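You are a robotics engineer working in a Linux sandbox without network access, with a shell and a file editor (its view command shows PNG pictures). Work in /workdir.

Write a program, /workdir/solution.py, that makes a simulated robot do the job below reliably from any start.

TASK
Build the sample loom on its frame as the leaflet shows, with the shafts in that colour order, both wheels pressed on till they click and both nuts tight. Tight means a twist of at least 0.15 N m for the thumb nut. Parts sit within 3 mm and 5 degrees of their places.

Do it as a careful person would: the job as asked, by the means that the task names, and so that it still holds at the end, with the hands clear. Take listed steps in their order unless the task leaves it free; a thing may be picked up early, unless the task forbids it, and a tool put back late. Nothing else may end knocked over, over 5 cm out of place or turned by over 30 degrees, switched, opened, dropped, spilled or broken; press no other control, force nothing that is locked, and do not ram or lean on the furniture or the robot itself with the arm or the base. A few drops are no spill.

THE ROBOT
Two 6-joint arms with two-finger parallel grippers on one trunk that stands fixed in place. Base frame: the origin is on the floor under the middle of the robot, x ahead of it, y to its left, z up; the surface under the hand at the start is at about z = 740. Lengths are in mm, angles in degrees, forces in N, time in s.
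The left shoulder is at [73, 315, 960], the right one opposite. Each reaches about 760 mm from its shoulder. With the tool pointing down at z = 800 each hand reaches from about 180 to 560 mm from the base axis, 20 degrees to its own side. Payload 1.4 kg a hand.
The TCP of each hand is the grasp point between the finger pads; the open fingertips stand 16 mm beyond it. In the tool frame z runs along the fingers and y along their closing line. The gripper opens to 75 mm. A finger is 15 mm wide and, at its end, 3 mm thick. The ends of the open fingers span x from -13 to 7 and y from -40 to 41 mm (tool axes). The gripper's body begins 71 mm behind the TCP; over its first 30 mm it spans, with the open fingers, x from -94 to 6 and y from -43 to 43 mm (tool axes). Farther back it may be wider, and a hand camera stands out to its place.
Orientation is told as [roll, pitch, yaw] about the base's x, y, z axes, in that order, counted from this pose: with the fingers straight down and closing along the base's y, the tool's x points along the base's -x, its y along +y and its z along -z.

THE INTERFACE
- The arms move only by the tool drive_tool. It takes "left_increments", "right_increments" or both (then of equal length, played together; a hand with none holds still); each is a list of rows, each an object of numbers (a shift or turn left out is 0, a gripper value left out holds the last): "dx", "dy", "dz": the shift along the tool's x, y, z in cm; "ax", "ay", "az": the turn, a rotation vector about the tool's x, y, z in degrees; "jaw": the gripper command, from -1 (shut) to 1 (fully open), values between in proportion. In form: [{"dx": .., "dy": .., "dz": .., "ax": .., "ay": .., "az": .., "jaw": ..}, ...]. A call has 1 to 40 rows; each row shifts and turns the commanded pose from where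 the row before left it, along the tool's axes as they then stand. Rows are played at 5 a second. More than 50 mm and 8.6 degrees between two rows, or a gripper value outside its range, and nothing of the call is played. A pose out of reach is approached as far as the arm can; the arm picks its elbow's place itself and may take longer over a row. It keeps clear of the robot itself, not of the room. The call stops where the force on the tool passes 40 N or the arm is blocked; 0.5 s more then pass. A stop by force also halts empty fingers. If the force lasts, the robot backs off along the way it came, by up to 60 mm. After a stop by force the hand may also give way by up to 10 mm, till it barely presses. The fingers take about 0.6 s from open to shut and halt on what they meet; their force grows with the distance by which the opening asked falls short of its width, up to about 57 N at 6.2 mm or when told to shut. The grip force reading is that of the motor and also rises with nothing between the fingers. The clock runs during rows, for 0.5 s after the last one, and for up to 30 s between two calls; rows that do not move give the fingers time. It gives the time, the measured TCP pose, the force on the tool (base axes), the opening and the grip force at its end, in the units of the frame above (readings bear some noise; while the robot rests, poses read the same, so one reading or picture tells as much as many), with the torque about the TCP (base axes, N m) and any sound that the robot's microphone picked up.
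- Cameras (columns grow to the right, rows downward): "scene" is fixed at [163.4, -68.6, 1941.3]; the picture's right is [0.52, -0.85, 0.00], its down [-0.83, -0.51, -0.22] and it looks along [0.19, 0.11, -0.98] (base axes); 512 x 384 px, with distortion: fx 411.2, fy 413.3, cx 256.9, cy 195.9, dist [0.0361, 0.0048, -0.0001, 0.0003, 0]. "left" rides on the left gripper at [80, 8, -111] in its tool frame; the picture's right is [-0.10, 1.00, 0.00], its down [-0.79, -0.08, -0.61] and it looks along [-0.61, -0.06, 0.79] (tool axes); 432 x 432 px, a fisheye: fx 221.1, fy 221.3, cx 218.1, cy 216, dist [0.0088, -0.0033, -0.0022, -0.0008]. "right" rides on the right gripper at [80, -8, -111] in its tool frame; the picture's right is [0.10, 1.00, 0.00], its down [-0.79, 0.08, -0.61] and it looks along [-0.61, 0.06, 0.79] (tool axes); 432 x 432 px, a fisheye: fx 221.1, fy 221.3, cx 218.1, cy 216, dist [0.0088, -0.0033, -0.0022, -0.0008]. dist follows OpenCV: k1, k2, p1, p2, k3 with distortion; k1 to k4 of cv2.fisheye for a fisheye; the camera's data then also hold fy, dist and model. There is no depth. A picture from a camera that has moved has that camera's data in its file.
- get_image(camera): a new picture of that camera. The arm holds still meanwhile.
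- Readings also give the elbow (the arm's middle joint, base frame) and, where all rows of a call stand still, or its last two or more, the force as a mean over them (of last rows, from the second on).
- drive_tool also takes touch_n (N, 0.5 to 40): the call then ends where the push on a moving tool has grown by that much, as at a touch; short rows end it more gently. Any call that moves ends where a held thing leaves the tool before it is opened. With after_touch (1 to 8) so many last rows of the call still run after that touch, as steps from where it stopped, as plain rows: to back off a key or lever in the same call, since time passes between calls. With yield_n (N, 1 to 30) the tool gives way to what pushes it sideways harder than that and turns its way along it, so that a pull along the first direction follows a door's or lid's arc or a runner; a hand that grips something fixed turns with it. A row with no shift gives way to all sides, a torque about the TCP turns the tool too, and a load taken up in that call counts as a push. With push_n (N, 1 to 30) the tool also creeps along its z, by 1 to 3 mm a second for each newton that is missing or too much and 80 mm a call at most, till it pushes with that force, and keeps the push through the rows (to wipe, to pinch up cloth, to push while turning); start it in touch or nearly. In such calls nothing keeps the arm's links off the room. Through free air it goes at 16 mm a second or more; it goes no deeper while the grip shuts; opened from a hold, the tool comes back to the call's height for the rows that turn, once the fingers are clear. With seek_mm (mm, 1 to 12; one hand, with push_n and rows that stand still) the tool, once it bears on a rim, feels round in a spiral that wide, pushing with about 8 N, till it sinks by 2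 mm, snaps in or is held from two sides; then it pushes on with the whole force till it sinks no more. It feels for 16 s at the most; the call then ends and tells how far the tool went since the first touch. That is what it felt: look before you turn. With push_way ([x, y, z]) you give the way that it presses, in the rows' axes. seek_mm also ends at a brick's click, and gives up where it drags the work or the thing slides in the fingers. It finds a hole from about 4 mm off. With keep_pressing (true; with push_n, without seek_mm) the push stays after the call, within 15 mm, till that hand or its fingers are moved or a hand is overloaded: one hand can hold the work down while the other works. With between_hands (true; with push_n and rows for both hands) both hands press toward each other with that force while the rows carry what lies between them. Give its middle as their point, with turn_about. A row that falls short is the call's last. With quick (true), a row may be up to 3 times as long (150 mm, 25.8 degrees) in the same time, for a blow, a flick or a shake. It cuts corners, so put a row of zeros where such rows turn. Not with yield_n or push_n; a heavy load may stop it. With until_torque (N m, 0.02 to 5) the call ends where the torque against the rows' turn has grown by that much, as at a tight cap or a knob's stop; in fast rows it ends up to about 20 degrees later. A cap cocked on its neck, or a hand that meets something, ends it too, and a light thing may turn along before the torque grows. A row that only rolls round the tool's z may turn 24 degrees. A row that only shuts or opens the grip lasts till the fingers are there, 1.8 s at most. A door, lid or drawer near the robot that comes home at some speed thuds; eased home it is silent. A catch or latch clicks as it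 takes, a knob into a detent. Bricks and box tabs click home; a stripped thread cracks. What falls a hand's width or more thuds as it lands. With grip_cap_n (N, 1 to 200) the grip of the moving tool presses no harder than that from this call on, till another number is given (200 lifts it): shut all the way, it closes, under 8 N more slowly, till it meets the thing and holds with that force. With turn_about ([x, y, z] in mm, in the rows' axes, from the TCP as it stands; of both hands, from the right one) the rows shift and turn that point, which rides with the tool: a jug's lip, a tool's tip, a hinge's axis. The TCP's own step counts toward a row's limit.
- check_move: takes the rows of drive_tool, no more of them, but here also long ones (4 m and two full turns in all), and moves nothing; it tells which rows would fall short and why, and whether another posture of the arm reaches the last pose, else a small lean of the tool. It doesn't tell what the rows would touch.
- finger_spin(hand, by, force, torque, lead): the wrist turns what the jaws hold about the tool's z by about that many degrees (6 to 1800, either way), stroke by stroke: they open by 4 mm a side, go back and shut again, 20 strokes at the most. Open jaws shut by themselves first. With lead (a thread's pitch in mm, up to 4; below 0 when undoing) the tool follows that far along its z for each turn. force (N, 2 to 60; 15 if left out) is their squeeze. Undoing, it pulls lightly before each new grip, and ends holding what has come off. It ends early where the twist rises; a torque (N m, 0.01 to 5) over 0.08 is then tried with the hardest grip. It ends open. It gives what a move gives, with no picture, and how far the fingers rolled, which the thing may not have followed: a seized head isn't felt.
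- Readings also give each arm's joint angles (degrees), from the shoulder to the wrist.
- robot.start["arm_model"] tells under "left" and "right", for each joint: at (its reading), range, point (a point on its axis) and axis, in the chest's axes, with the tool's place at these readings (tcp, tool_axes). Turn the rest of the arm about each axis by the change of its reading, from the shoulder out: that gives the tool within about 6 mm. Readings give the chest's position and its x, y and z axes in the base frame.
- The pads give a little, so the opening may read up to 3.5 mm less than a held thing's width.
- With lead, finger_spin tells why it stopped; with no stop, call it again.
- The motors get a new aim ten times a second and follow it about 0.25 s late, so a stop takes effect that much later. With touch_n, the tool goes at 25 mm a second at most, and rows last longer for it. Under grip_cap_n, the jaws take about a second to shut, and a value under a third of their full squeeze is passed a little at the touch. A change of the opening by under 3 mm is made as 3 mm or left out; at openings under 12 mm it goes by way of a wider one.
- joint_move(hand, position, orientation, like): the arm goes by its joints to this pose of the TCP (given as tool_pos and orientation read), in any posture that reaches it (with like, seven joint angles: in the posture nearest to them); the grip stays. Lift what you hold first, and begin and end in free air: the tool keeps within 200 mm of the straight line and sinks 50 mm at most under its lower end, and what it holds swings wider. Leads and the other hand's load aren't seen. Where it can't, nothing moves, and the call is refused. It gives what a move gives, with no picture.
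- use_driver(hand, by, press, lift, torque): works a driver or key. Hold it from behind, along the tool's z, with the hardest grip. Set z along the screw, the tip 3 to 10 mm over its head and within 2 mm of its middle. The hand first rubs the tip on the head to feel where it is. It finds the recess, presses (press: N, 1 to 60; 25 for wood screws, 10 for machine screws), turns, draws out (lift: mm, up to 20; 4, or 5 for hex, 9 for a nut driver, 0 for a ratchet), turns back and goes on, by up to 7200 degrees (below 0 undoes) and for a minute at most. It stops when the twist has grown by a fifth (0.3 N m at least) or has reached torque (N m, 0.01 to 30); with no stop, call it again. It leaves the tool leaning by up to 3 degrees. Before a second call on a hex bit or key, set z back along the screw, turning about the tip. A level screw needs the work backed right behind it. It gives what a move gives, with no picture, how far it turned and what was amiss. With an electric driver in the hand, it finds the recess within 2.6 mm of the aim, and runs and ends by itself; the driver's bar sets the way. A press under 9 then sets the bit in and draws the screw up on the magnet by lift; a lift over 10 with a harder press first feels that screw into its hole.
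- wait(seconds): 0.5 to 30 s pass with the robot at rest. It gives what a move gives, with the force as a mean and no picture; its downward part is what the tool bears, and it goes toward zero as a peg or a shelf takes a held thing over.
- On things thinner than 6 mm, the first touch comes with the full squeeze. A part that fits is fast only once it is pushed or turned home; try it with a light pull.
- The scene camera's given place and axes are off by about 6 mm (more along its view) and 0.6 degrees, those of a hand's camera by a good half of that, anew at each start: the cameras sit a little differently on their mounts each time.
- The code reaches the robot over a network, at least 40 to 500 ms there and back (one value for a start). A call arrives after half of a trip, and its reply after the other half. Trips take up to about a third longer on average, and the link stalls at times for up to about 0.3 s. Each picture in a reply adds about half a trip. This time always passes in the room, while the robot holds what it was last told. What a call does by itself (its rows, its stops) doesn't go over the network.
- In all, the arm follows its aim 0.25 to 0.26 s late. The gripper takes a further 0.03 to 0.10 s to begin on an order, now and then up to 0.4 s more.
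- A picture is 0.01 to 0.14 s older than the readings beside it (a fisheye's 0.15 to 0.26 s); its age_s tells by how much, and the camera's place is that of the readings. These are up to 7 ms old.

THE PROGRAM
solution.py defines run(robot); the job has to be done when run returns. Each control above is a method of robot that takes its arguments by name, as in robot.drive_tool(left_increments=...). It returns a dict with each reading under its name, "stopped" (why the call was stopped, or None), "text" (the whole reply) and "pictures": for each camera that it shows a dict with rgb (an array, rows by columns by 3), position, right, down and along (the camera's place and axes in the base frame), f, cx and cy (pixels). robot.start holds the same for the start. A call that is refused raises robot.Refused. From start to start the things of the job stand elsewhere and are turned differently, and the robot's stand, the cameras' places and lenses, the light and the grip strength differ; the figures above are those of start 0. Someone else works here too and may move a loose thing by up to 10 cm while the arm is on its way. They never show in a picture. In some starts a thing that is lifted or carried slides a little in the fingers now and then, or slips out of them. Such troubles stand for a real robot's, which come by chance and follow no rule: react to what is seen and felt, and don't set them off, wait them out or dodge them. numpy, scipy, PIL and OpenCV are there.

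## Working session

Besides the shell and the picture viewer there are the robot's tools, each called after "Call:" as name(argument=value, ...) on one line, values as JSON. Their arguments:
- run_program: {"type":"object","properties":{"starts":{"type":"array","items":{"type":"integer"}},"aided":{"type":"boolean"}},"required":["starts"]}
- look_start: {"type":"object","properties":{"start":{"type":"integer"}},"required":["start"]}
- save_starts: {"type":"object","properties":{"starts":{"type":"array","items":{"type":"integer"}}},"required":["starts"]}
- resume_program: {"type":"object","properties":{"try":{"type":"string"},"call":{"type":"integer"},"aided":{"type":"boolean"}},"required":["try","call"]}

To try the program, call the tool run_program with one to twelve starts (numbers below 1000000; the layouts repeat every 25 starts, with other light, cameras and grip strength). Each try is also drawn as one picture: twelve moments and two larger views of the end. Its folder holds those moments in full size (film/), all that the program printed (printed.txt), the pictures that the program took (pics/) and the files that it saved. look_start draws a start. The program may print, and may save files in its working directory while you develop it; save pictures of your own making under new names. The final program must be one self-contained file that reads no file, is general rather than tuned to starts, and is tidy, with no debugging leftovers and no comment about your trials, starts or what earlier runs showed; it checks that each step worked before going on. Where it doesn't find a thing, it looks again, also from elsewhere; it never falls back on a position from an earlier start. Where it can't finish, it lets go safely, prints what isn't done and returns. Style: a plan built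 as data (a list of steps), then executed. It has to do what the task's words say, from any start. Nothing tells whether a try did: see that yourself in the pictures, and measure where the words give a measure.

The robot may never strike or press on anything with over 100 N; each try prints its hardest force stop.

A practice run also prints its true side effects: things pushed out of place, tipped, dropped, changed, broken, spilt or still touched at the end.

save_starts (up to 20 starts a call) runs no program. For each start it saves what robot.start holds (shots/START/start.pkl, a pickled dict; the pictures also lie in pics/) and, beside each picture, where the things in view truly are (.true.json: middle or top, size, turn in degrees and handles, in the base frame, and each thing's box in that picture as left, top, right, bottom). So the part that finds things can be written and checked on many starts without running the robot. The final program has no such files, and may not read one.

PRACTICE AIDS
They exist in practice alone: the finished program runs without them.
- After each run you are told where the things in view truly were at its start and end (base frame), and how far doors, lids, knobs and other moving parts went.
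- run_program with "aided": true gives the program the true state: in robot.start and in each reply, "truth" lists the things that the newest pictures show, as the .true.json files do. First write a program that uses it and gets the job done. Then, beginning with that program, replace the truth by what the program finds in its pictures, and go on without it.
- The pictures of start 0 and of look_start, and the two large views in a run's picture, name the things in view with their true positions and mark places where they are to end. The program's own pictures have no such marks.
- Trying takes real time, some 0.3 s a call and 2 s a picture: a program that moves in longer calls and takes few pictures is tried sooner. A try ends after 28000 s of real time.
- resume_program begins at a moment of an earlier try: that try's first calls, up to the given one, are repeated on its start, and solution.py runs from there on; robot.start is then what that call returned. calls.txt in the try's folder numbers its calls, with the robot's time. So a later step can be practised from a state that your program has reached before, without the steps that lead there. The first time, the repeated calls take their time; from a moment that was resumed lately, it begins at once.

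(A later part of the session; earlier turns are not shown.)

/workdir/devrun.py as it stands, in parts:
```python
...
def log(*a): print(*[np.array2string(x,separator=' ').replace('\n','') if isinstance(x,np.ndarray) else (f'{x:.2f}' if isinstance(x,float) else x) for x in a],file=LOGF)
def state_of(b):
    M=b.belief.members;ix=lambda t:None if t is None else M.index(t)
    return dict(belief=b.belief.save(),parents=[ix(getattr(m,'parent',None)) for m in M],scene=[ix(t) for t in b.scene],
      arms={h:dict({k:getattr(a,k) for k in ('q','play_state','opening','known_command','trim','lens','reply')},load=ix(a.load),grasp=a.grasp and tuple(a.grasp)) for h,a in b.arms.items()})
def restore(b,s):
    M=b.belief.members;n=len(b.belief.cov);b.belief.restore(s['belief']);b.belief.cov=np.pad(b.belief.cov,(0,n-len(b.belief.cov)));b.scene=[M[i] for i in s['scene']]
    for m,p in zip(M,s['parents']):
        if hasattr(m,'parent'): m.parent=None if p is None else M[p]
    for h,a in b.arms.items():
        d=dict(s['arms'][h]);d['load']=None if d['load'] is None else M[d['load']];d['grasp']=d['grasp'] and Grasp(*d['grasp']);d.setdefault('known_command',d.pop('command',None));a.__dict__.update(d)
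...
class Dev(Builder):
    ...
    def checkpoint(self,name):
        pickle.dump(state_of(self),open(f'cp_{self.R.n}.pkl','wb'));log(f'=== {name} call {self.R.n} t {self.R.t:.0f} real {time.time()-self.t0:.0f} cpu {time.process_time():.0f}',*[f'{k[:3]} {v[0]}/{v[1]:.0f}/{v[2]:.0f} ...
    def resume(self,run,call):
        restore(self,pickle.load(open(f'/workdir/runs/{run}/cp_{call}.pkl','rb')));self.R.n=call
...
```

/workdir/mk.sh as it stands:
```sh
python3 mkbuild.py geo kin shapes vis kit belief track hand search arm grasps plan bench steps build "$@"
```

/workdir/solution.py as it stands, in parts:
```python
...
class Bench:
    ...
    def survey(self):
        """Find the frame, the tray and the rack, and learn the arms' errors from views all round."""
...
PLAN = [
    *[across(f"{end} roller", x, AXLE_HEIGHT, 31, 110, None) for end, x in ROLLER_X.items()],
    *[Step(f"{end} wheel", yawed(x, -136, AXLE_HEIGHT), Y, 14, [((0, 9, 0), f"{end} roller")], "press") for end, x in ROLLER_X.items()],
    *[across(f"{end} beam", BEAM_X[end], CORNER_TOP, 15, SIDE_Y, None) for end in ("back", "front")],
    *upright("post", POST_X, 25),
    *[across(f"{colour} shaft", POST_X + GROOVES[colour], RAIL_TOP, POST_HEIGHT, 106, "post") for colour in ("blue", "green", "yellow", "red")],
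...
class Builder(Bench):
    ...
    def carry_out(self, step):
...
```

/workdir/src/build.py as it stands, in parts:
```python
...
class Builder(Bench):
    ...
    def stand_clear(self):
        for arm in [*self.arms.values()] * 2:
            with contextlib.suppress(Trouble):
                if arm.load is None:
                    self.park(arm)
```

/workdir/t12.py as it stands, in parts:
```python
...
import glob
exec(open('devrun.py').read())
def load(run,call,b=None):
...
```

```bash
cd /workdir; cat src/steps.py src/kit.py src/arm.py src/grasps.py
```

```text
from bench import *

# ---------------------------------------------------------------- the leaflet, as data
# part: what to fit; seat: its pose on the frame; way: the direction in which it goes home; depth: how far it goes in;
# mates: points on the part and what each of them enters; finish: what makes it fast.
Step = collections.namedtuple("Step", "part seat way depth mates finish", defaults=[None])
SIDES = {"left": SIDE_Y, "right": -SIDE_Y}
CASTLE_TOP = RAIL_TOP + POST_HEIGHT


def upright(name, x, tenon):
    return [Step(f"{side} {name}", yawed(x, y, RAIL_TOP, 180 * (y < 0)), -Z, TENON, [((t, 0, -TENON), "frame") for t in both(tenon)])
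            for side, y in SIDES.items()]


def across(name, x, z, depth, reach, support):
    return Step(name, yawed(x, 0, z), -Z, depth,
                [((0, np.sign(y) * reach, 0), f"{side} {support}" if support else "frame") for side, y in SIDES.items()])


PLAN = [
    *[across(f"{end} roller", x, AXLE_HEIGHT, 31, 110, None) for end, x in ROLLER_X.items()],
    *[Step(f"{end} wheel", yawed(x, -136, AXLE_HEIGHT), Y, 14, [((0, 9, 0), f"{end} roller")], "press") for end, x in ROLLER_X.items()],
    *[across(f"{end} beam", BEAM_X[end], CORNER_TOP, 15, SIDE_Y, None) for end in ("back", "front")],
    *upright("post", POST_X, 25),
    *[across(f"{colour} shaft", POST_X + GROOVES[colour], RAIL_TOP, POST_HEIGHT, 106, "post") for colour in ("blue", "green", "yellow", "red")],
    across("castle top", POST_X, CASTLE_TOP, 24, SIDE_Y, "post"),
    *[Step(f"{side} nut", yawed(POST_X, y, CASTLE_TOP + 12), -Z, 12, [((0, 0, 0), f"{side} post")], "screw")
      for side, y in reversed(SIDES.items())],
    *upright("beater arm", ARM_X, 7),
    across("reed", ARM_X, RAIL_TOP, ARM_HEIGHT, 106, "beater arm"),
    across("beater cap", ARM_X, RAIL_TOP + ARM_HEIGHT, 13, 117, "beater arm")]
SEATS = {step.part: step.seat for step in PLAN}
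from shapes import *

# ---------------------------------------------------------------- the kit (x to the back of the loom, y to its left)
RAIL_TOP, CORNER_TOP, AXLE_HEIGHT, SIDE_Y = 75.2, 100.3, 58.0, 113.0
ROLLER_X, BEAM_X = {"front": -112.0, "back": 108.0}, {"front": -149.0, "back": 149.0}
POST_X, ARM_X = 18.0, -70.0
POST_HEIGHT, ARM_HEIGHT, TENON = 145.0, 95.0, 24.0
GROOVES = {"red": -27.0, "yellow": -9.0, "green": 9.0, "blue": 27.0}
LEAFLET_LEAN = pose(turn=rot(Y * 28.3 * DEG))
KNOBS = {"red": 66.0, "yellow": 22.0, "green": -22.0, "blue": -66.0}


def gaps_left(span, cuts):
    """The pieces of a span that remain between the cuts."""
    return np.reshape(sorted([*span, *np.ravel(cuts)]), (-1, 2))


def frame_solids():
    mortises = [ARM_X + np.array(both(7.5)), POST_X + np.array(both(25.5))]
    slots = [x + np.array(both(6.5)) for x in ROLLER_X.values()]
    solids = [box("wood", x, both(101), (4, 25)) for x in ((-89.8, -30.2), (40.5, 100))]
    for s in both(1):
        y, z = (s * 101, s * 125), (52, RAIL_TOP)
        solids += [box("wood", both(160), y, (4, 52))] + [box("wood", x, y, z) for x in gaps_left(both(160), mortises + slots)]
        for x in mortises:
            solids += [box("wood", x, s * wall, z) for wall in gaps_left((101, 125), (108.5, 117.5))]
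            solids += [box("hole", x, (s * 108.5, s * 117.5), (52, RAIL_TOP - 0.1))]
        for e in both(1):
            solids += [box("wood", (e * 138, e * 160), y, (RAIL_TOP, CORNER_TOP)),
                       rod("peg", 2, (e * BEAM_X["back"], s * SIDE_Y), 3.8, (CORNER_TOP, CORNER_TOP + 14))]
    return solids


def tray_floor(x, y):
    return ([box("tray", x, y, (0, 8))] + [box("tray", rim, y, (8, 12)) for rim in ((x[0], x[0] + 6), (x[1] - 6, x[1]))]
            + [box("tray", x, rim, (8, 12)) for rim in ((y[0], y[0] + 6), (y[1] - 6, y[1]))])


def tray_solids():
    cradles = gaps_left((-135.5, -35.5), (-122, -108, -62, -48))
    return (tray_floor((-146.3, 238.3), both(150)) + [box("tray", x, (s * 105, s * 121), (8, 30)) for x in cradles for s in both(1)]
            + [box("tray", (131, 226), (s * 87, s * 99), (8, 18)) for s in both(1)])


def rack_solids():
    combs = [box("tray", (-17, 185), (s * 80, s * 100), (8, 38)) for s in both(1)]
    return tray_floor((-27, 303), (-167.3, 123.4)) + combs + [box("tray", (213, 279), (-95, 106), (8, 35.3))]


def grooved(material, half, height, grooves, tenon):
    ribs = gaps_left(both(half), [x + np.array(both(4.5)) for x in grooves])
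    return ([box(material, both(half), (-4, 12), (0, height)), box(material, both(tenon), both(4), (-TENON, 0))]
            + [box(material, x, (-12, -4), (0, height)) for x in ribs])


def sash(material, height):
    return ([box(material, both(4), both(108), z) for z in ((0, 13), (height - 13, height))]
            + [box(material, both(4), (s * 96, s * 108), (13, height - 13)) for s in both(1)]
            + [box("wires", both(0.3), both(96), (13, height - 13))])


def holes(y, radius, height):
    return [rod("hole", 2, (0, at), radius, (-0.1, height + 0.1)) for at in both(y)]


def kit_shapes():
    solids = {
        "frame": frame_solids(), "tray": tray_solids(), "rack": rack_solids(), "leaflet": [box("cloth", (0, 1), both(210.5), (0, 302.5))],
        "roller": [rod("cloth", 1, (0, 0), 15.3, both(87)), rod("wood", 1, (0, 0), 13.7, both(100.3)),
                   rod("steel", 1, (0, 0), 5.7, (-126.5, 127)), rod("steel", 1, (0, 0), 4.6, (-140, -126.5))],
        "wheel": [rod("black", 1, (0, 0), 23.6, both(9)), rod("hole", 1, (0, 0), 4.8, both(9.1))],
        "beam": [box("wood", both(11), both(125), (0, 18))] + holes(SIDE_Y, 4.4, 18),
        "post": grooved("wood", 44, POST_HEIGHT, GROOVES.values(), 25) + [rod("steel", 2, (0, 0), 2.9, (POST_HEIGHT, 168.7))],
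        "top": [box("wood", (s * 38, s * 51), both(128), (0, 12)) for s in both(1)]
        + [box("wood", both(38), (s * 89, s * 128), (0, 12)) for s in both(1)] + holes(SIDE_Y, 3.8, 12),
        "nut": [rod("brass", 2, (0, 0), 13.85, (7, 16)), rod("brass", 2, (0, 0), 6.8, (0, 7)), rod("hole", 2, (0, 0), 3.3, (-0.1, 16.1))],
        "arm": grooved("dark", 13, ARM_HEIGHT, [0], 7) + [rod("peg", 2, (0, 4), 3.3, (ARM_HEIGHT, 107.5))],
        "reed": sash("black", 93),
        "cap": [box("dark", both(12), both(128), (0, 18)), box("dark", both(6.8), both(38), (18, 34))] + holes(117, 4.1, 18)}
    for colour, y in KNOBS.items():
        solids[colour] = sash(colour, 100) + [box(colour, both(4), (y - 8, y + 8), (100, 164)),
                                              box(colour, both(6.3), (y - 12, y + 12), (164, 188))]
    return {kind: Shape(parts, 2.5 if kind == "nut" else 5.0) for kind, parts in solids.items()}


# How the kit is packed: each part's kind, its holder and its pose there.
PACKING = {
    "front roller": ("roller", "tray", yawed(-115, 0, 27)), "back roller": ("roller", "tray", yawed(-55, 0, 27)),
    "front beam": ("beam", "tray", yawed(0, 0, 8)), "back beam": ("beam", "tray", yawed(52, 0, 8)),
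    "beater cap": ("cap", "tray", yawed(105, 0, 8)), "castle top": ("top", "tray", yawed(178, 0, 18)),
    "reed": ("reed", "rack", yawed(0, 0, 12)),
    **{colour + " shaft": (colour, "rack", yawed(42 * (i + 1), 0, 12)) for i, colour in enumerate(GROOVES)},
    "left post": ("post", "rack", yawed(246, 88, 36)), "right post": ("post", "rack", yawed(246, -77, 36, 180)),
    "left beater arm": ("arm", "rack", yawed(246, 33, 36)), "right beater arm": ("arm", "rack", yawed(246, -22, 36, 180)),
    "front wheel": ("wheel", "rack", yawed(21, -140, 32)), "back wheel": ("wheel", "rack", yawed(101, -140, 32)),
    "right nut": ("nut", "rack", yawed(183, -140, 8)), "left nut": ("nut", "rack", yawed(263, -140, 8))}
from search import *
import re

# ---------------------------------------------------------------- moving an arm
STIFFNESS = np.array([80, 80, 80, 10, 10, 10]) * 1000.0
FRICTION_LAG, LAG_PER_NM = np.array([[0.2, 0.1, 0.6, 0.5, 0.3, 0.3], [0, 0.06, 0, 0.28, 0.3, 0]]) * DEG
WEIGHTS = {"roller": 1.3, "wheel": 0.35, "beam": 0.6, "post": 1.5, "top": 0.9, "nut": 0.4, "arm": 0.35, "reed": 0.5, "cap": 0.8,
           **dict.fromkeys(KNOBS, 0.5)}


class Trouble(Exception):
    """A move or a check did not come off; the step is to be tried again."""


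def steps_between(hand, a, b, mm, degrees):
    """Joint angles from a to b, so spaced that the tool goes at most that far from one to the next."""
    tools = [forward(hand, q) for q in np.linspace(a, b, 5)]
    twists = np.array([offset(s, t) for s, t in zip(tools, tools[1:])])
    count = 4 * max(np.linalg.norm(twists[:, :3], axis=1).max() / mm, np.linalg.norm(twists[:, 3:], axis=1).max() / DEG / degrees)
    return list(np.linspace(a, b, int(count) + 2)[1:])


class Arm(ArmModel):
    """Commands are kept as joint angles, since that is where friction and sag act."""

    def __init__(self, belief, robot, hand, sounds):
        super().__init__(belief, hand)
        self.robot, self.other, self.load, self.grasp, self.lens = robot, None, None, None, None
        self.known_command, self.trim, self.reply, self.sounds = None, np.zeros(6), robot.start, sounds
        self.take_reading(robot.start)

    def call(self, control, **arguments):
        try:
            reply = getattr(self.robot, control)(**arguments)
        except self.robot.Refused as refusal:
            raise Trouble(f"the robot refused: {refusal}") from refusal
        self.sounds += re.findall(r"\w+", " ".join(re.findall("heard:(.*)", reply["text"])))
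        for arm in (self, self.other) if control != "get_image" else ():
            arm.reply = reply
            arm.take_reading(reply)
        return reply

    def jump(self, q):
        """Go to joint angles by the robot's own joint move, which also makes the command known."""
        tool = forward(self.hand, q)
        turn = Rotation.from_matrix(tool[:3, :3] @ POINTING_DOWN).as_euler("xyz", degrees=True)
        self.call("joint_move", hand=self.hand, position=tool[:3, 3].tolist(), orientation=turn.tolist(),
                  like=np.insert(q / DEG, 2, 0).tolist())
        self.known_command = q

    @property
    def command(self):
        """The joint angles last commanded; after a stop they are made known again by a joint move on the spot."""
        if self.known_command is None:
            self.jump(np.clip(self.q + self.sag(self.joints), JOINT_MIN + 0.3 * DEG, JOINT_MAX - 0.3 * DEG))
        return self.known_command

    def play(self, path, opening=None, **options):
        """Command these joint angles, one to a row."""
        for start in range(0, len(path), 40):
            tools = [forward(self.hand, q) for q in [self.command, *path[start:start + 40]]]
            jaw = {} if opening is None else {"jaw": min(opening / 37.5 - 1, 1.0)}
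            rows = [dict(zip(("dx", "dy", "dz", "ax", "ay", "az"), (offset(a, b) / spread(10, 1)).tolist()), **jaw)
                    for a, b in zip(tools, tools[1:])]
            reply = self.call("drive_tool", **{self.hand + "_increments": rows}, **options)
            self.known_command = path[start:start + 40][-1]
            if reply["stopped"] or "out of reach" in reply["text"]:
                self.known_command = None
                raise Trouble(f"the {self.hand} arm was stopped: {reply['stopped'] or 'out of reach'}")

    def set_jaws(self, opening, **options):
        self.play([self.command] * 2, opening, **options)

    def strain(self, joints, point, force, torque=0.0):
        """How far the joints are to be commanded beyond where they stand to put a force and a torque (N mm) on a point (tool axes)."""
        turn = forward(self.hand, joints)[:3, :3]
        return jacobian(self.hand, joints).T @ np.r_[force, np.cross(turn @ point, force) + torque] / STIFFNESS

    def softness(self, point, way):
        """How far (mm) a point (tool axes) gives way to each newton along a direction."""
        return self.strain(self.joints, point, way) ** 2 @ STIFFNESS

    def sag(self, joints):
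        if self.load is None:
            return np.zeros(6)
        return self.strain(joints, apply(self.load.value, self.load.shape.skin.mean(0)), Z * WEIGHTS[self.load.kind])

    def aim(self, joints):
        """The command that would hold these true joint angles if there were no friction."""
        return self.reading_at(joints) + self.sag(joints)

    def lag(self):
        return FRICTION_LAG + LAG_PER_NM * np.abs(self.burden(self.q))

    def relax(self):
        self.follow([self.q + self.sag(self.joints)])

    def travel(self, legs, opening=None):
        """Pass along legs of joint angles, the faster the more room there is; go back from what holds the arm up."""
        self.trim = np.zeros(6)
        for corners, room in legs:
            corners = [self.joints, *corners]
            lead = self.lag() * np.tanh((corners[-1] - corners[0]) / DEG)
            aims = [self.aim(q) for q in corners]
            path = [q for a, b in zip(aims, aims[1:]) for q in steps_between(self.hand, a, b, 1.4 * room, room / 3.6)]
            self.follow([q + lead for q in aims[:1] + path], opening=opening)
            if (np.abs(self.joints - corners[-1]) > 5 * DEG).any():
                self.follow(path[::-1] + aims[:1])
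                raise Trouble(f"something held up the {self.hand} arm")

    def line(self, start, end, mm):
        """Commands along the straight line from one tool pose to another."""
        twist = offset(start, end)
        count = int(max(np.linalg.norm(twist[:3]) / mm, np.linalg.norm(twist[3:]) / DEG / (mm / 2.5))) + 1
        return np.array([self.aim(q) for q in self.reach([nudged(start, twist * part) for part in np.linspace(0, 1, count + 1)])])

    def reach(self, tools):
        joints, margin = self.solve(np.array(tools))
        if margin[-1] < 0.3 or margin.min() < -1.5:
            raise Trouble(f"a move is out of the {self.hand} arm's reach")
        return joints

    def follow(self, path, **options):
        self.play(steps_between(self.hand, self.command, path[0], 10, 4)[:-1] + list(path), **options)

    def glide(self, tool, mm=6.0, opening=None):
        """Go straight to a tool pose, leading each joint by its friction."""
        path = self.line(self.place, tool, mm)
        heading = np.tanh(np.diff(path, axis=0) * len(path) / (0.3 * DEG))
        self.follow(path[1:] + self.lag() * heading, opening=opening)

    def stroke(self, start, end, learn=0.0):
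        """Run from one tool pose to another with every joint sliding, which lands far more exactly than creeping does.

        In free air, a share (learn) of the miss is kept to trim the next stroke."""
        path, lag = self.line(start, end, 2.5), self.lag()
        heading = np.where(path[-1] > path[0], 1, -1)
        run_up = heading * np.maximum(2 * lag + 0.4 * DEG - np.abs(path[min(6, len(path) - 1)] - path[0]), 0)
        ramp = np.clip(1 - np.arange(-1, len(path)) / 6, 0, 1)[:, None]
        self.follow(np.vstack([path[:1], path]) + lag * heading + self.trim - run_up * ramp)
        self.trim = self.trim + learn * (path[-1] - self.aim(self.joints))

    def miss(self, tool):
        twist = offset(self.place, tool)
        return np.linalg.norm(twist[:3]) + 60 * np.linalg.norm(twist[3:])
from arm import *

# ---------------------------------------------------------------- ways to take hold of each kind of part
# tool: its pose on the part; depth: how far the part reaches between the fingers; back: the way out (tool axes).
Grasp = collections.namedtuple("Grasp", "tool width cost family depth back", defaults=[-Z])


def sash_sites(height):
    return ([((0, y, height - 7), X, 8, abs(y) / 90) for y in (0, -45, 45, -75, 75, -100, 100)]
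            + [((0, y, 50), X, 8, 2.0) for y in both(102)])


# Where the pads may meet a part: point, closing direction, width there, and how poor a hold that is.
SITES = {
    "roller": [((0, y, 0), X, 30, abs(y) / 40) for y in (0, -60, 60)],
    "wheel": [((0, y, 0), X, 48, abs(y) / 6) for y in (0, -3, 3)] + [((0, 0, 14), Y, 18, 0.3)],
    "beam": [((0, y, 9), axis, width, abs(y) / 50) for y in (0, -45, 45, -90, 90) for axis, width in ((X, 22), (Z, 18))],
    "post": [((x, 0, z), Y, 24, abs(x) / 40 + (130 - z) / 80) for x in (0, -34, 34) for z in (130, 90, 55, 20)],
    "top": [((x, y, 6), Y, 39, 0.5 + abs(x) / 50) for x in (0, -25, 25) for y in both(108.5)]
    + [((x, y, 6), axis, width, 0.7 + abs(y) / 60) for x in both(44.5) for y in (0, -65, 65) for axis, width in ((X, 13), (Z, 12))]
    + [((x, y, 6), Z, 12, 1.5) for x in both(30) for y in both(112)],
    "arm": [((0, 0, z), axis, width, (82 - z) / 50) for z in (82, 50, 15) for axis, width in ((X, 26), (Y, 24))],
    "reed": sash_sites(93),
    "rack": [((x, y, 27), Y, 20, 0.0) for x in (105, 150) for y in both(90)],
    "cap": [((0, y, 27), X, 14, abs(y) / 50) for y in (0, -25, 25)]
    + [((0, y, 9), axis, width, abs(y) / 50) for y in (-60, 60, -95, 95) for axis, width in ((X, 24), (Z, 18))],
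    **{colour: sash_sites(100) + [((0, y, 176), X, 13, 0.4), ((0, y, 176), Y, 24, 0.4), ((0, y, 140), X, 8, 0.6)]
       for colour, y in KNOBS.items()}}
BITES = {3: 1.2, 6: 0.5, 11: 0.2, 17: 0.0}
ROUND_ABOUT = {"roller": Y, "wheel": Y, "nut": Z}
REVERSIBLE = "beam", "top", "cap", "reed"


def pinches():
    """Jaws across a wheel and the rail behind it. The inner finger is beside the roller; a slant brings the outer one to the hub."""
    found = []
    places = (22.3, 5, 0), (17.3, 27.8, 0.6), (-2, 32.2, 0.3)
    for (x, z, cost), s, (slant, poor) in itertools.product(places, both(1), ((16, 0), (21, 0.5), (10, 1.5))):
        tool = pose((0, 13, 0), np.diag([-s, s, -1.0])) @ pose((-x, 0, -z))
        outward = unit(apply(tool, (min(x, 5.5), 0, min(z, 16))) * (1, 0, 1))
        about = pose(16 * outward + 35 * Y)
        tool = about @ pose(turn=rot(np.cross(Y, outward) * slant * DEG)) @ inv(about) @ tool
        found.append(Grasp(tool, 44 + 0.45 * slant, cost + poor, (s, x, slant), 20))
    return found


def symmetries(kind):
    """The turns that leave a part the same, each with a cost."""
    if kind in ROUND_ABOUT:
        return [(pose(turn=rot(ROUND_ABOUT[kind] * a * DEG)), 0.0) for a in range(0, 360, 15)]
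    return [(np.eye(4), 0.0)] + [(yawed(0, 0, 0, 180), 0.3)] * (kind in REVERSIBLE)


def nut_grasps():
    """From above, at any lean, with the fingertips level with the underside of its disc; slanting jaws and short bites cost more."""
    found = []
    for lean, slant, bite in itertools.product(range(-60, 61, 4), (0, -11, 11, -22, 22), (7, 4, 1)):
        tool = pose(turn=rot(X * slant * DEG) @ rot(-Y * lean * DEG) @ POINTING_DOWN)
        tips = apply(tool, [(x, y, 16) for x in (-9, 5.5) for y in both(15)])
        ahead = tips[:, 0].max() - bite - 2 if lean >= 0 else tips[:, 0].min() + bite + 2
        tool = shifted(tool, (-ahead, -tips[:, 1].mean(), 6.5 - apply(tool, np.vstack(finger_points(36, 8)))[:, 2].min()))
        found.append(Grasp(tool, 28, abs(lean) / 60 + (slant / 11) ** 2 + (7 - bite) ** 2 / 30, (lean // 12, slant), 15, tool[2, :3]))
    return sorted(found, key=lambda grasp: grasp.cost)


@functools.lru_cache(maxsize=None)
def grasps_on(kind, shape):
    """Tool poses in the part's axes at which only the pads touch it, best first. A family differs only in its bite."""
    if kind == "nut":
        return nut_grasps()
    found, body = [], [(shape, np.eye(4))]
    ways = itertools.product(SITES[kind], (1,) if kind in ROUND_ABOUT else both(1), np.arange(0, 360, 10) * DEG)
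    for family, ((point, closing, width, cost), sign, angle) in enumerate(ways):
        along = X if closing @ Z else -Z
        for bite, poor in BITES.items():
            tool = pose(point, np.c_[np.cross(sign * closing, along), sign * closing, along] @ rot(Y * angle)) @ pose((2.5, 0, bite - 16))
            if clearance(moved_balls(tool, hand_balls(width + 6)), body, 3) > 2.4 and clearance(moved_balls(tool, HAND_BALLS), body, 9) > 8:
                depth = next(d for d in range(5, 300, 5) if clearance(moved_balls(tool @ pose(-Z * d), hand_balls(0)), body, 1) > 0)
                found.append(Grasp(tool, width, cost + poor + max(depth - 30, 0) / 25, family, depth))
    return sorted((grasp for grasp in found if grasp.depth <= 65), key=lambda grasp: grasp.cost)
```

```bash
cd /workdir; cat src/plan.py; cat d9.py; cat d8.py | head -40; cat mkbuild.py; cat lg.sh; cat t8.py
```

```text
from grasps import *

# ---------------------------------------------------------------- choosing holds, meeting places and routes
BACK_OFF, LIFT, JAW_ROOM, RELEASE_ROOM, PASS_COST = 50.0, 45.0, 16.0, 6.5, 5.0
Hold = collections.namedtuple("Hold", "cost arm grasp")


def backed(tool, distance=BACK_OFF, back=-Z):
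    """Tool poses drawn back along a way in their own axes."""
    out = tool.copy()
    out[..., :3, 3] += distance * (tool[..., :3, :3] * back[..., None, :]).sum(-1)
    return out


def balls_of(arm, q=None, opening=None):
    """Balls that cover an arm and what it holds, at joint angles q."""
    q = arm.joints if q is None else q
    balls = arm_balls(arm.hand, q, arm.opening if opening is None else opening)
    if arm.load is None:
        return balls
    return np.vstack([balls, as_balls(apply(forward(arm.hand, q) @ arm.load.value, arm.load.shape.skin), 1.0)])


def picking_stops(tool, back):
    """The poses that a hand goes through to take a part, each with the room left between part and jaws."""
    return [(tool, JAW_ROOM), (backed(tool, BACK_OFF, back), JAW_ROOM), (shifted(tool, Z * LIFT), 0)]


def placing_stops(hover, turns, tool, back):
    """The same for fitting a part from where it hovers, and turning it there."""
    return [(turn @ tool, RELEASE_ROOM) for turn in [np.eye(4), *turns]] + [
        (shifted(tool, hover), 0), (shifted(tool, hover / 2), 0), (backed(tool, 35, back), RELEASE_ROOM)]


class Access:
    """How well an arm can use each grasp on a part at some place. Reach is worked out at once, room when asked for.

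    effort adds a cost for the joint angles at the first stop; spare scales the margins that are asked for."""

    def __init__(self, arm, kind, place, grasps, stops, bodies, effort=None, spare=1.0):
        self.arm, self.grasps, self.bodies, self.effort, self.least, self.known = arm, grasps, bodies, effort, 1.8 * spare ** 2, {}
        self.turns, extra = map(np.array, zip(*symmetries(kind)))
        tools, self.rooms = zip(*stops(place @ self.turns @ np.array([grasp.tool for grasp in grasps])[:, None],
                                       np.array([grasp.back for grasp in grasps])[:, None]))
        self.joints, margin = arm.solve(np.stack(tools, 2))
        self.strain = np.where(margin.min(2) > 3 * spare, 12 / np.maximum(margin.min(2), 1) + extra, np.inf)
        self.bound = self.strain.min(1)

    def best(self, number):
        """The least cost of a grasp over the part's symmetries (infinite if there is no room), and that symmetry."""
        if number not in self.known:
            best = np.inf, None
            for k in np.argsort(self.strain[number]):
                if self.strain[number, k] >= best[0] - 0.2:
                    break
                cost, gap = self.strain[number, k] + (self.effort(self.joints[number, k, 0]) if self.effort else 0), 10.0
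                for q, room in zip(self.joints[number, k], self.rooms):
                    if gap > self.least and cost + 4 / gap - 0.4 < best[0]:
                        gap = clearance(arm_balls(self.arm.hand, q, min(self.grasps[number].width + room, 75)), self.bodies, gap)
                if gap > self.least and cost + 4 / gap - 0.4 < best[0]:
                    best = cost + 4 / gap - 0.4, self.turns[k]
            self.known[number] = best
        return self.known[number]

    def hold(self, number, weight):
        """The hold by a grasp, with the part's symmetry worked in."""
        (cost, turn), grasp = self.best(number), self.grasps[number]
        return Hold(cost + weight * grasp.cost, self.arm, grasp._replace(tool=turn @ grasp.tool))

    def holds(self, weight):
        """The best hold of each family."""
        found = {}
        for number, grasp in enumerate(self.grasps):
            if grasp.family not in found and np.isfinite(self.bound[number]) and np.isfinite(self.best(number)[0]):
                found[grasp.family] = self.hold(number, weight)
        return list(found.values())


def direct_hold(picking, placing):
    """The best hold with which one arm can both take a part and fit it, in a list; an empty list if there is none."""
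    bounds, found = picking.bound + placing.bound + 3 * np.array([grasp.cost for grasp in picking.grasps]), []
    for number in np.argsort(bounds):
        if bounds[number] >= (found[0].cost if found else np.inf):
            break
        if np.isfinite(placing.best(number)[0]) and np.isfinite(picking.best(number)[0]):
            hold = picking.hold(number, 3)
            found = [min(found + [hold._replace(cost=hold.cost + placing.best(number)[0])], key=lambda h: h.cost)]
    return found


def hands_fit(a, b):
    """Whether two hands can hold one part by these grasps, and come and go."""
    for step, distances in ((40, [0]), (13, (0, 30))):
        swept = [np.vstack([moved_balls(backed(g.tool, d), hand_balls(min(g.width + JAW_ROOM, 75), step)) for d in distances]) for g in (a, b)]
        if gap_between(*swept, 12) < 11:
            return False
    return True


MEETING_TURNS = Rotation.random(1500, random_state=0).as_matrix()
MEETING_SPOTS = np.random.default_rng(0).uniform((260, -90, 960), (470, 90, 1160), (1500, 3))


def meeting_place(giver, taker, shape, bodies):
    """A pose in free air for a part at which both holds are within easy reach, or None."""
    places = np.tile(np.eye(4), (len(MEETING_TURNS), 1, 1))
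    places[:, :3, :3] = MEETING_TURNS
    places[:, :3, 3] = MEETING_SPOTS - MEETING_TURNS @ (giver.grasp.tool[:3, 3] + taker.grasp.tool[:3, 3]) / 2
    joints, margins = zip(*(hold.arm.solve(backed(places @ hold.grasp.tool, d)) for hold in (giver, taker) for d in (0, BACK_OFF)))
    margin = np.min(margins, 0)
    for k in np.argsort(-margin)[:min(12, (margin > 8).sum())]:
        a, a_back, b, b_back = (arm_balls(hold.arm.hand, q[k], hold.grasp.width) for hold, q in zip((giver, giver, taker, taker), joints))
        if clearance(np.vstack([a, a_back, b, b_back, as_balls(apply(places[k], shape.skin))]), bodies) > 25 and (
                min(gap_between(a, b), gap_between(a_back, b), gap_between(a, b_back)) > 11):
            return places[k]
    return None


def relay(part, firsts, lasts, bodies):
    """The cheapest chain of holds found from one of firsts to one of lasts, passed from hand to hand up to three times."""
    turns = [turn for turn, _ in symmetries(part.kind)[::2 if part.kind in ROUND_ABOUT else 1]]

    def turned(holds):
        return [hold._replace(grasp=hold.grasp._replace(tool=turn @ hold.grasp.tool)) for hold in holds for turn in turns]

    def passes(chains, holds, scatter):
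        """Longer chains, cheap ones first."""
        costs = np.add.outer([sum(h.cost for h in chain) for chain in chains], [h.cost for h in holds])
        costs += scatter * np.random.default_rng(0).uniform(size=costs.shape)
        costs[np.equal.outer([chain[-1].arm.hand for chain in chains], [h.arm.hand for h in holds])] = np.inf
        tried = 0
        for i, j in zip(*np.unravel_index(np.argsort(costs, None)[:min(5000, np.isfinite(costs).sum())], costs.shape)):
            if tried < 150 and hands_fit(chains[i][-1].grasp, holds[j].grasp):
                tried += 1
                if meeting_place(chains[i][-1], holds[j], part.shape, bodies) is not None:
                    yield chains[i] + [holds[j]]

    chains, lasts = [[hold] for hold in firsts], turned(lasts)
    for _ in range(3 if firsts and lasts else 0):
        found = [chain for scatter in (0.3, 6) for chain in itertools.islice(passes(chains, lasts, scatter), 1)]
        if found:
            return min(found, key=lambda chain: sum(h.cost for h in chain))
        between = [Hold(grasp.cost, arm, grasp) for grasp in grasps_on(part.kind, part.shape) for arm in (firsts[0].arm, firsts[0].arm.other)]
        chains = list(itertools.islice(passes(chains, turned(between), 4), 40))
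        if not chains:
            break
    return []


class Router:
    """Finds a free way for an arm, as legs: each a list of joint angles and the room (mm) kept along it."""
    ROOMY = 27.0

    def __init__(self, arm, bodies, opening, rng):
        self.arm, self.bodies, self.opening, self.rng, self.other = arm, bodies, opening, rng, balls_of(arm.other)
        self.ends, self.wish = [], self.ROOMY

    def gaps(self, q):
        """The room to each body, to the other arm, and above whatever may lie about on the table."""
        balls = balls_of(self.arm, q, self.opening)
        return np.array([*(clearance(balls, [body]) for body in self.bodies), gap_between(balls, self.other),
                         (balls[:, 2] - balls[:, 3]).min() - TABLE_Z - 30]).clip(None, 30)

    def free(self, q):
        """Whether there is the room wished for; less will do near an end that has less."""
        position = forward(self.arm.hand, q)[:3, 3]
        needed = [gaps - 1.5 + self.wish / 120 * max(np.linalg.norm(position - end) - 25, 0) for end, gaps in self.ends]
        return (self.gaps(q) >= np.min(needed, 0).clip(None, self.wish)).all()

    def advance(self, a, b):
        """The free part of the line from a to b, as steps."""
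        return list(itertools.takewhile(self.free, steps_between(self.arm.hand, a, b, 14, 3.5)))

    def joined(self, a, b):
        steps = steps_between(self.arm.hand, a, b, 14, 3.5)
        return all(self.free(steps[i]) for i in self.rng.permutation(len(steps)))

    def escape(self, q):
        """Joint angles along a straight line from a tight spot to a roomier one."""
        tool, least = forward(self.arm.hand, q), (self.gaps(q) - 1.5).clip(None, 12)
        best = -10 * min(self.gaps(q).min(), self.ROOMY), [q]
        for way in unit(np.array([Z, Z - tool[:3, 2], -tool[:3, 2], Z - 0.5 * X, Z - X])):
            path = [q]
            for distance in range(12, 220, 12):
                step, margin = self.arm.solve(shifted(tool, way * distance))
                gaps = self.gaps(step)
                if margin < 2.5 or (gaps < least).any() or distance - 10 * self.ROOMY > best[0]:
                    break
                path = path + [step]
                best = min(best, (distance - 10 * min(gaps.min(), self.ROOMY), path), key=lambda option: option[0])
        return best[1]

    def sample(self, a, b):
        """Joint angles somewhere near the line from a to b, mostly higher up."""
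        while True:
            size = self.rng.uniform(0.15, 1)
            tool = forward(self.arm.hand, a + self.rng.choice([0, 1, self.rng.uniform()]) * (b - a) + self.rng.normal(size=6) * size * 0.4)
            q, margin = self.arm.solve(shifted(tool, self.rng.normal((0, 0, 130), 70) * size))
            if margin > 5:
                return q

    def connect(self, a, b, tries):
        """Corners from a to b, by trees grown from both; None if they do not meet."""
        trees = [[a]], [[b]]

        def nearest(tree, q):
            return min(tree, key=lambda way: (way[-1] - q) ** 2 @ (4, 4, 3, 1.5, 1, 1))

        for k in range(tries):
            target = self.sample(a, b) if k else b
            way = nearest(trees[k % 2], target)
            steps = self.advance(way[-1], target)
            if steps:
                trees[k % 2].append(way + [steps[-1] if k == 0 else steps[len(steps) * 3 // 4]])
                way = trees[k % 2][-1]
                other = nearest(trees[1 - k % 2], way[-1])
                if self.joined(way[-1], other[-1]):
                    return self.shortened(other + way[::-1] if k % 2 else way + other[::-1])
        return None

    def shortened(self, corners):
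        for k in range(len(corners) - 2, 0, -1):
            if self.joined(corners[k - 1], corners[k + 1]):
                del corners[k]
        for k in [*range(1, len(corners) - 1)] * 2:
            nearer = (corners[k - 1] + 2 * corners[k] + corners[k + 1]) / 4
            if self.joined(corners[k - 1], nearer) and self.joined(nearer, corners[k + 1]):
                corners[k] = nearer
        return corners

    def legs(self, goal):
        start = self.arm.joints
        self.ends = [(forward(self.arm.hand, q)[:3, 3], self.gaps(q)) for q in (start, goal)]
        if self.joined(start, goal):
            return [([goal], self.wish)]
        out, back = self.escape(start), self.escape(goal)
        self.ends = [(forward(self.arm.hand, q)[:3, 3], self.gaps(q)) for q in (out[-1], back[-1])]
        for self.wish, tries in ((self.ROOMY, 150), (19, 200), (13, 400)):
            corners = self.connect(out[-1], back[-1], tries)
            if corners:
                legs = [(out[1:], 9), *(([q], self.wish) for q in corners[1:]), (back[-2::-1], 9)]
                return [leg for leg in legs if leg[0]]
        raise Trouble(f"found no free way for the {self.arm.hand} arm")
def run(robot):
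    b=Dev(robot)
    try:
        restore(b,pickle.load(open('/workdir/runs/030_start250/o/0286.pkl','rb'))[0]);b.R.n=286
        b.withdraw(b.arms['left']);b.screw_down(STEP['left nut'])
    except Exception:
        log(traceback.format_exc())
def wrench(arm):
    tau=(arm.command-arm.q)*STIFFNESS
    return np.linalg.solve(jacobian(arm.hand,arm.joints).T,tau)
class Exp(Dev):
    def truth(self,*words):
        T=self.R.robot.get_image(camera='scene').get('truth') or [];self.R.n+=1
        T=T.get('things',T) if isinstance(T,dict) else T
        for t in T:
            if any(w in t['name'] for w in words): log('    truth',t['name'],t.get('centre'),t.get('yaw'),t.get('tilt'))
    def pinches(self,slant,kinds,hug=0):
        out=[]
        for x,z,cost in kinds:
          for s in both(1):
            tool=pose((0,13,0),np.diag([-s,s,-1.0]))@pose((-x,0,-z))
            near=np.array([min(x,5.5+0*z),0,min(z,16)]);u=unit(apply(tool,near)*(1,0,1))
            about=pose(16*u+35*Y);tool=about@pose(turn=rot(np.cross(Y,u)*slant*DEG))@inv(about)@tool
            w=(44+20*np.sin(slant*DEG))/np.cos(slant*DEG)
            tool=tool@pose((0,-s*0.0,0))
            out.append(Grasp(tool,w,cost,(s,x),20))
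        return out
    def pinch(self,step,slant,kinds,hug=0.0):
        wheel=self.parts[step.part];rng=np.random.default_rng(0)
        def off_rail(arm,q):
            x,_,z=apply(inv(self.frame.place)@forward(arm.hand,q),(-1,0,11));return rng.uniform() if z<RAIL_TOP-4 and abs(x-step.seat[0,3])>10 else np.inf
        holds=[hold for arm in self.arms.values() for hold in Access(arm,'wheel',wheel.place,self.pinches(slant,kinds),lambda *way:picking_stops(*way)[:2],self.bodies(),functools.partial(off_rail,arm)).holds(1)]
        log('pinch',slant,hug,[(h.arm.hand,round(h.cost,1),h.grasp.family) for h in holds])
        if not holds: return False
        hold=min(holds,key=lambda h:h.cost);arm=hold.arm;heard=len(arm.sounds);self.note('chain',[hold]);W=min(hold.grasp.width+JAW_ROOM,75)
        self.move(arm,backed(wheel.place@hold.grasp.tool),W)
        sj=arm.set_jaws;arm.set_jaws=lambda *a,**k:None;self.close_on(wheel,hold);del arm.set_jaws
        if hug:
            arm.set_jaws(50);u=unit((inv(wheel.place)@arm.place)[:3,:3]@np.array([hold.grasp.family[1]-5.5,0,0]));arm.glide(shifted(arm.place,wheel.place[:3,:3]@u*hug),2.0)
        log('   tool in wheel',apply(inv(arm.place),wheel.place[:3,3]))
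        for f in (8,14,20,26,32,40,200):
            arm.set_jaws(0,grip_cap_n=f);log('   ',f,arm.opening,arm.reply[arm.hand+'_gripper_force'],arm.sounds[heard:],apply(inv(arm.place),wheel.place[:3,3]),offset(wheel.place@hold.grasp.tool,arm.place)[3:]/DEG)
            if arm.sounds[heard:]: break
        self.truth('wheel','roller')
        arm.play([arm.command,arm.q,arm.q],W,grip_cap_n=200);self.withdraw(arm);self.look([arm],wheel,[STEADY]);self.truth('wheel','roller')
        return bool(arm.sounds[heard:])
    def sweep(self,arm,axis,grasps,opening):
import sys,re
out=[]
for i,f in enumerate(sys.argv[1:]):
    s=open(f if '/' in f or f.endswith('.py') else f'src/{f}.py').read()
    s=re.sub(r'^from \w+ import \*\n','',s,flags=re.M)
    out.append(s.strip('\n'))
open('solution.py','w').write('\n\n\n'.join(out)+'\n')
# compact logs: lg.sh run [from call] [width] [to call]
for d in runs/$1*; do echo "## $d"; grep -v -e '^ *~*^*$' -e '^ *[~^]\+[~^ ]*$' -e '^    [a-z]' -e ' survey [0-9]' $d/log.txt | awk -v c=${2:-0} -v e=${4:-99999} '{if($1 ~ /^[0-9]+$/) n=$1} n>=c && n<=e' | sed -e 's/  */ /g' -e 's/\[ /[/g' -e 's/File "solution.py", line//' -e 's/ joi .*//' -e '/s at \[/s/\] \[[^[]*$/]/' -e 's/\. /  /g; s/\.\]/]/g; s/  */ /g' | cut -c1-${3:-170}; done
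import sys; sys.path.insert(0,'src')
from build import *
import json,time
np.set_printoptions(precision=1,suppress=True)
import pickle
class R: Refused=KeyError;start=pickle.load(open('shots/3/start.pkl','rb'))
def layout(s,yaw=0):
    b=Builder(R)
    T=[t for c in ('scene','left','right') for t in json.load(open(f'shots/{s}/pics/000_{c}.true.json'))['things']]
    c=min([t['centre'] for t in T if t['name']=='cross beam']);r=[t for t in T if t['name']=='reed'][0];tp=[t for t in T if t['name']=='castle top'][0]
    for k,v in dict(tray=yawed(c[0],c[1],740),frame=yawed(c[0]+26,c[1]+330,740,yaw),rack=yawed(*r['centre'][:2],740,r['yaw']+90)).items(): b.fixtures[k].value=v
    if tp['tilt']: b.parts['castle top'].put(b.table,yawed(*tp['centre'][:2],751,tp['yaw']%180-90)@pose(turn=rot(X*4*DEG))if 0 else pose((*tp['centre'][:2],751),rot(Y*4*DEG))@yawed(0,0,0,tp['yaw']%180-90),spread(1,1))
    b.parts['right nut'].value=yawed(345,-50,0)
    b.fixtures['leaflet'].value=b.frame.value@yawed(248,0,0)@LEAFLET_LEAN;b.scene=list(b.fixtures.values())+list(b.parts.values());return b
if __name__=='__main__':
  for s,yaw in eval(sys.argv[1]):
    b=layout(s,yaw);print('start',s,b.frame.place[:2,3])
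    for st in PLAN:
        t=time.time()
        if len(sys.argv)<3 or any(w in st.part for w in sys.argv[2:]):
          try: print('  ',st.part,*[f'{h.arm.hand[0]} c={h.cost:.1f} p={h.grasp.tool[:3,3].round()} z={h.grasp.tool[:3,2].round(1)} |' for h in b.chain(st)],round(time.time()-t))
          except Trouble as e: print('  ',st.part,e,round(time.time()-t))
        b.parts[st.part].put(b.frame,st.seat,spread(1,1))
```

```bash
cd /workdir; cat > /tmp/e.py <<'EOF'
s=open('devrun.py').read()
s=s.replace("scene=[ix(t) for t in b.scene],\n","scene=[ix(t) for t in b.scene],placed=[ix(t) for t in b.placed],lay={ix(t):v for t,v in b.lay.items()},pulled=b.rack_pulled,\n")
s=s.replace("b.scene=[M[i] for i in s['scene']]\n","b.scene=[M[i] for i in s['scene']]\n    b.placed={M[i] for i in s.get('placed',[])};b.lay={M[i]:v for i,v in s.get('lay',{}).items()};b.rack_pulled=s.get('pulled',False)\n")
s=s.replace("    def resume(self,run,call):","""    def carry_out(self,step):
        self.checkpoint(step.part)
        try: return super().carry_out(step)
        except Exception:
            log(traceback.format_exc());raise
    def review(self):
        self.checkpoint('review');r=super().review();log('amiss',[s.part for s in r]);return r
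    def resume(self,run,call):""")
open('devrun.py','w').write(s)
EOF
python3 /tmp/e.py
cat > dfull.py <<'EOF'
def run(robot):
    builder, undone = Dev(robot), {step.part: "not begun" for step in PLAN}
    def work_through(steps):
        for step in steps:
            if all(mate == "frame" or builder.parts[mate] in builder.placed for _, mate in step.mates):
                undone[step.part] = builder.carry_out(step)
    try:
        builder.survey()
        work_through(PLAN)
        amiss = builder.review()
        work_through([step for step in PLAN if undone[step.part] or step in amiss])
        builder.stand_clear()
    except Exception:
        log(traceback.format_exc())
    builder.checkpoint('end')
    log('UNDONE',{k:v for k,v in undone.items() if v});print('UNDONE',{k:v for k,v in undone.items() if v})
EOF
sh mk.sh devrun.py dfull.py; python3 -m pyflakes solution.py 2>&1 | head; python3 -c "import solution"; sed -i "s/b.parts\['right nut'\].value=yawed(345,-50,0)/b.parts['left nut'].value=yawed(345,-50,0)/" t8.py; timeout 550 python3 t8.py "[(3,0)]"
```

```text
python3.13: No module named pyflakes
start 3 [ 430. -115.]
   front roller r c=2.9 p=[0. 2. 5.] z=[ 0.  0. -1.] | 1
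   back roller r c=2.0 p=[0. 2. 5.] z=[ 0.   0.2 -1. ] | 0
   front wheel r c=7.7 p=[ -0. -12.  10.] z=[ 0.   0.5 -0.9] | 17
   back wheel r c=4.1 p=[-0. -8.  6.] z=[ 0.   0.6 -0.8] | 2
   back beam r c=2.9 p=[  0. -40.  21.] z=[ 0.  -0.2 -1. ] | l c=1.9 p=[ 4. -3.  9.] z=[-1.   0.2  0. ] | 5
   front beam r c=3.4 p=[ 0.  2. 19.] z=[ 0.  0. -1.] | 0
   left post l c=2.2 p=[ -2.   0. 128.] z=[ 0.5  0.  -0.9] | 3
   right post l c=0.7 p=[  5.   0. 133.] z=[-0.5  0.  -0.9] | r c=1.4 p=[-40.   0. 122.] z=[0.8 0.  0.6] | l c=4.8 p=[  5.   0. 128.] z=[-1.   0.  -0.2] | 2
   blue shaft l c=1.4 p=[ 0. 72. 92.] z=[ 0.  -0.2 -1. ] | r c=1.1 p=[ -0. -66. 173.] z=[ 0.9  0.  -0.5] | 3
   green shaft l c=1.4 p=[ 0. 72. 93.] z=[ 0.  -0.5 -0.9] | r c=1.1 p=[ -0. -22. 173.] z=[ 0.9  0.  -0.5] | 3
   yellow shaft r c=1.2 p=[  0. -50.  94.] z=[ 0.   0.8 -0.6] | l c=1.3 p=[  1.  22. 173.] z=[ 1.   0.  -0.2] | 3
   red shaft r c=0.9 p=[ 0. -0. 90.] z=[ 0.   0.9 -0.5] | l c=1.3 p=[  1.  66. 173.] z=[ 1.   0.  -0.2] | 3
   castle top r c=3.8 p=[  -5. -108.    7.] z=[ 0.8  0.  -0.6] | 3
   right nut r c=4.7 p=[-8. -2. 22.] z=[ 0.6  0.2 -0.8] | 2
   left nut l c=4.8 p=[-7. -4. 22.] z=[ 0.6  0.3 -0.7] | 1
   left beater arm l c=1.0 p=[-1.  0. 80.] z=[ 0.6  0.  -0.8] | 1
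   right beater arm l c=2.9 p=[-1.  0. 79.] z=[-1.   0.  -0.2] | 0
   reed r c=7.3 p=[  0. -81.  95.] z=[ 0.   0.3 -0.9] | 3
   beater cap r c=4.0 p=[ 0. -2. 37.] z=[ 0.  0. -1.] | 2
```

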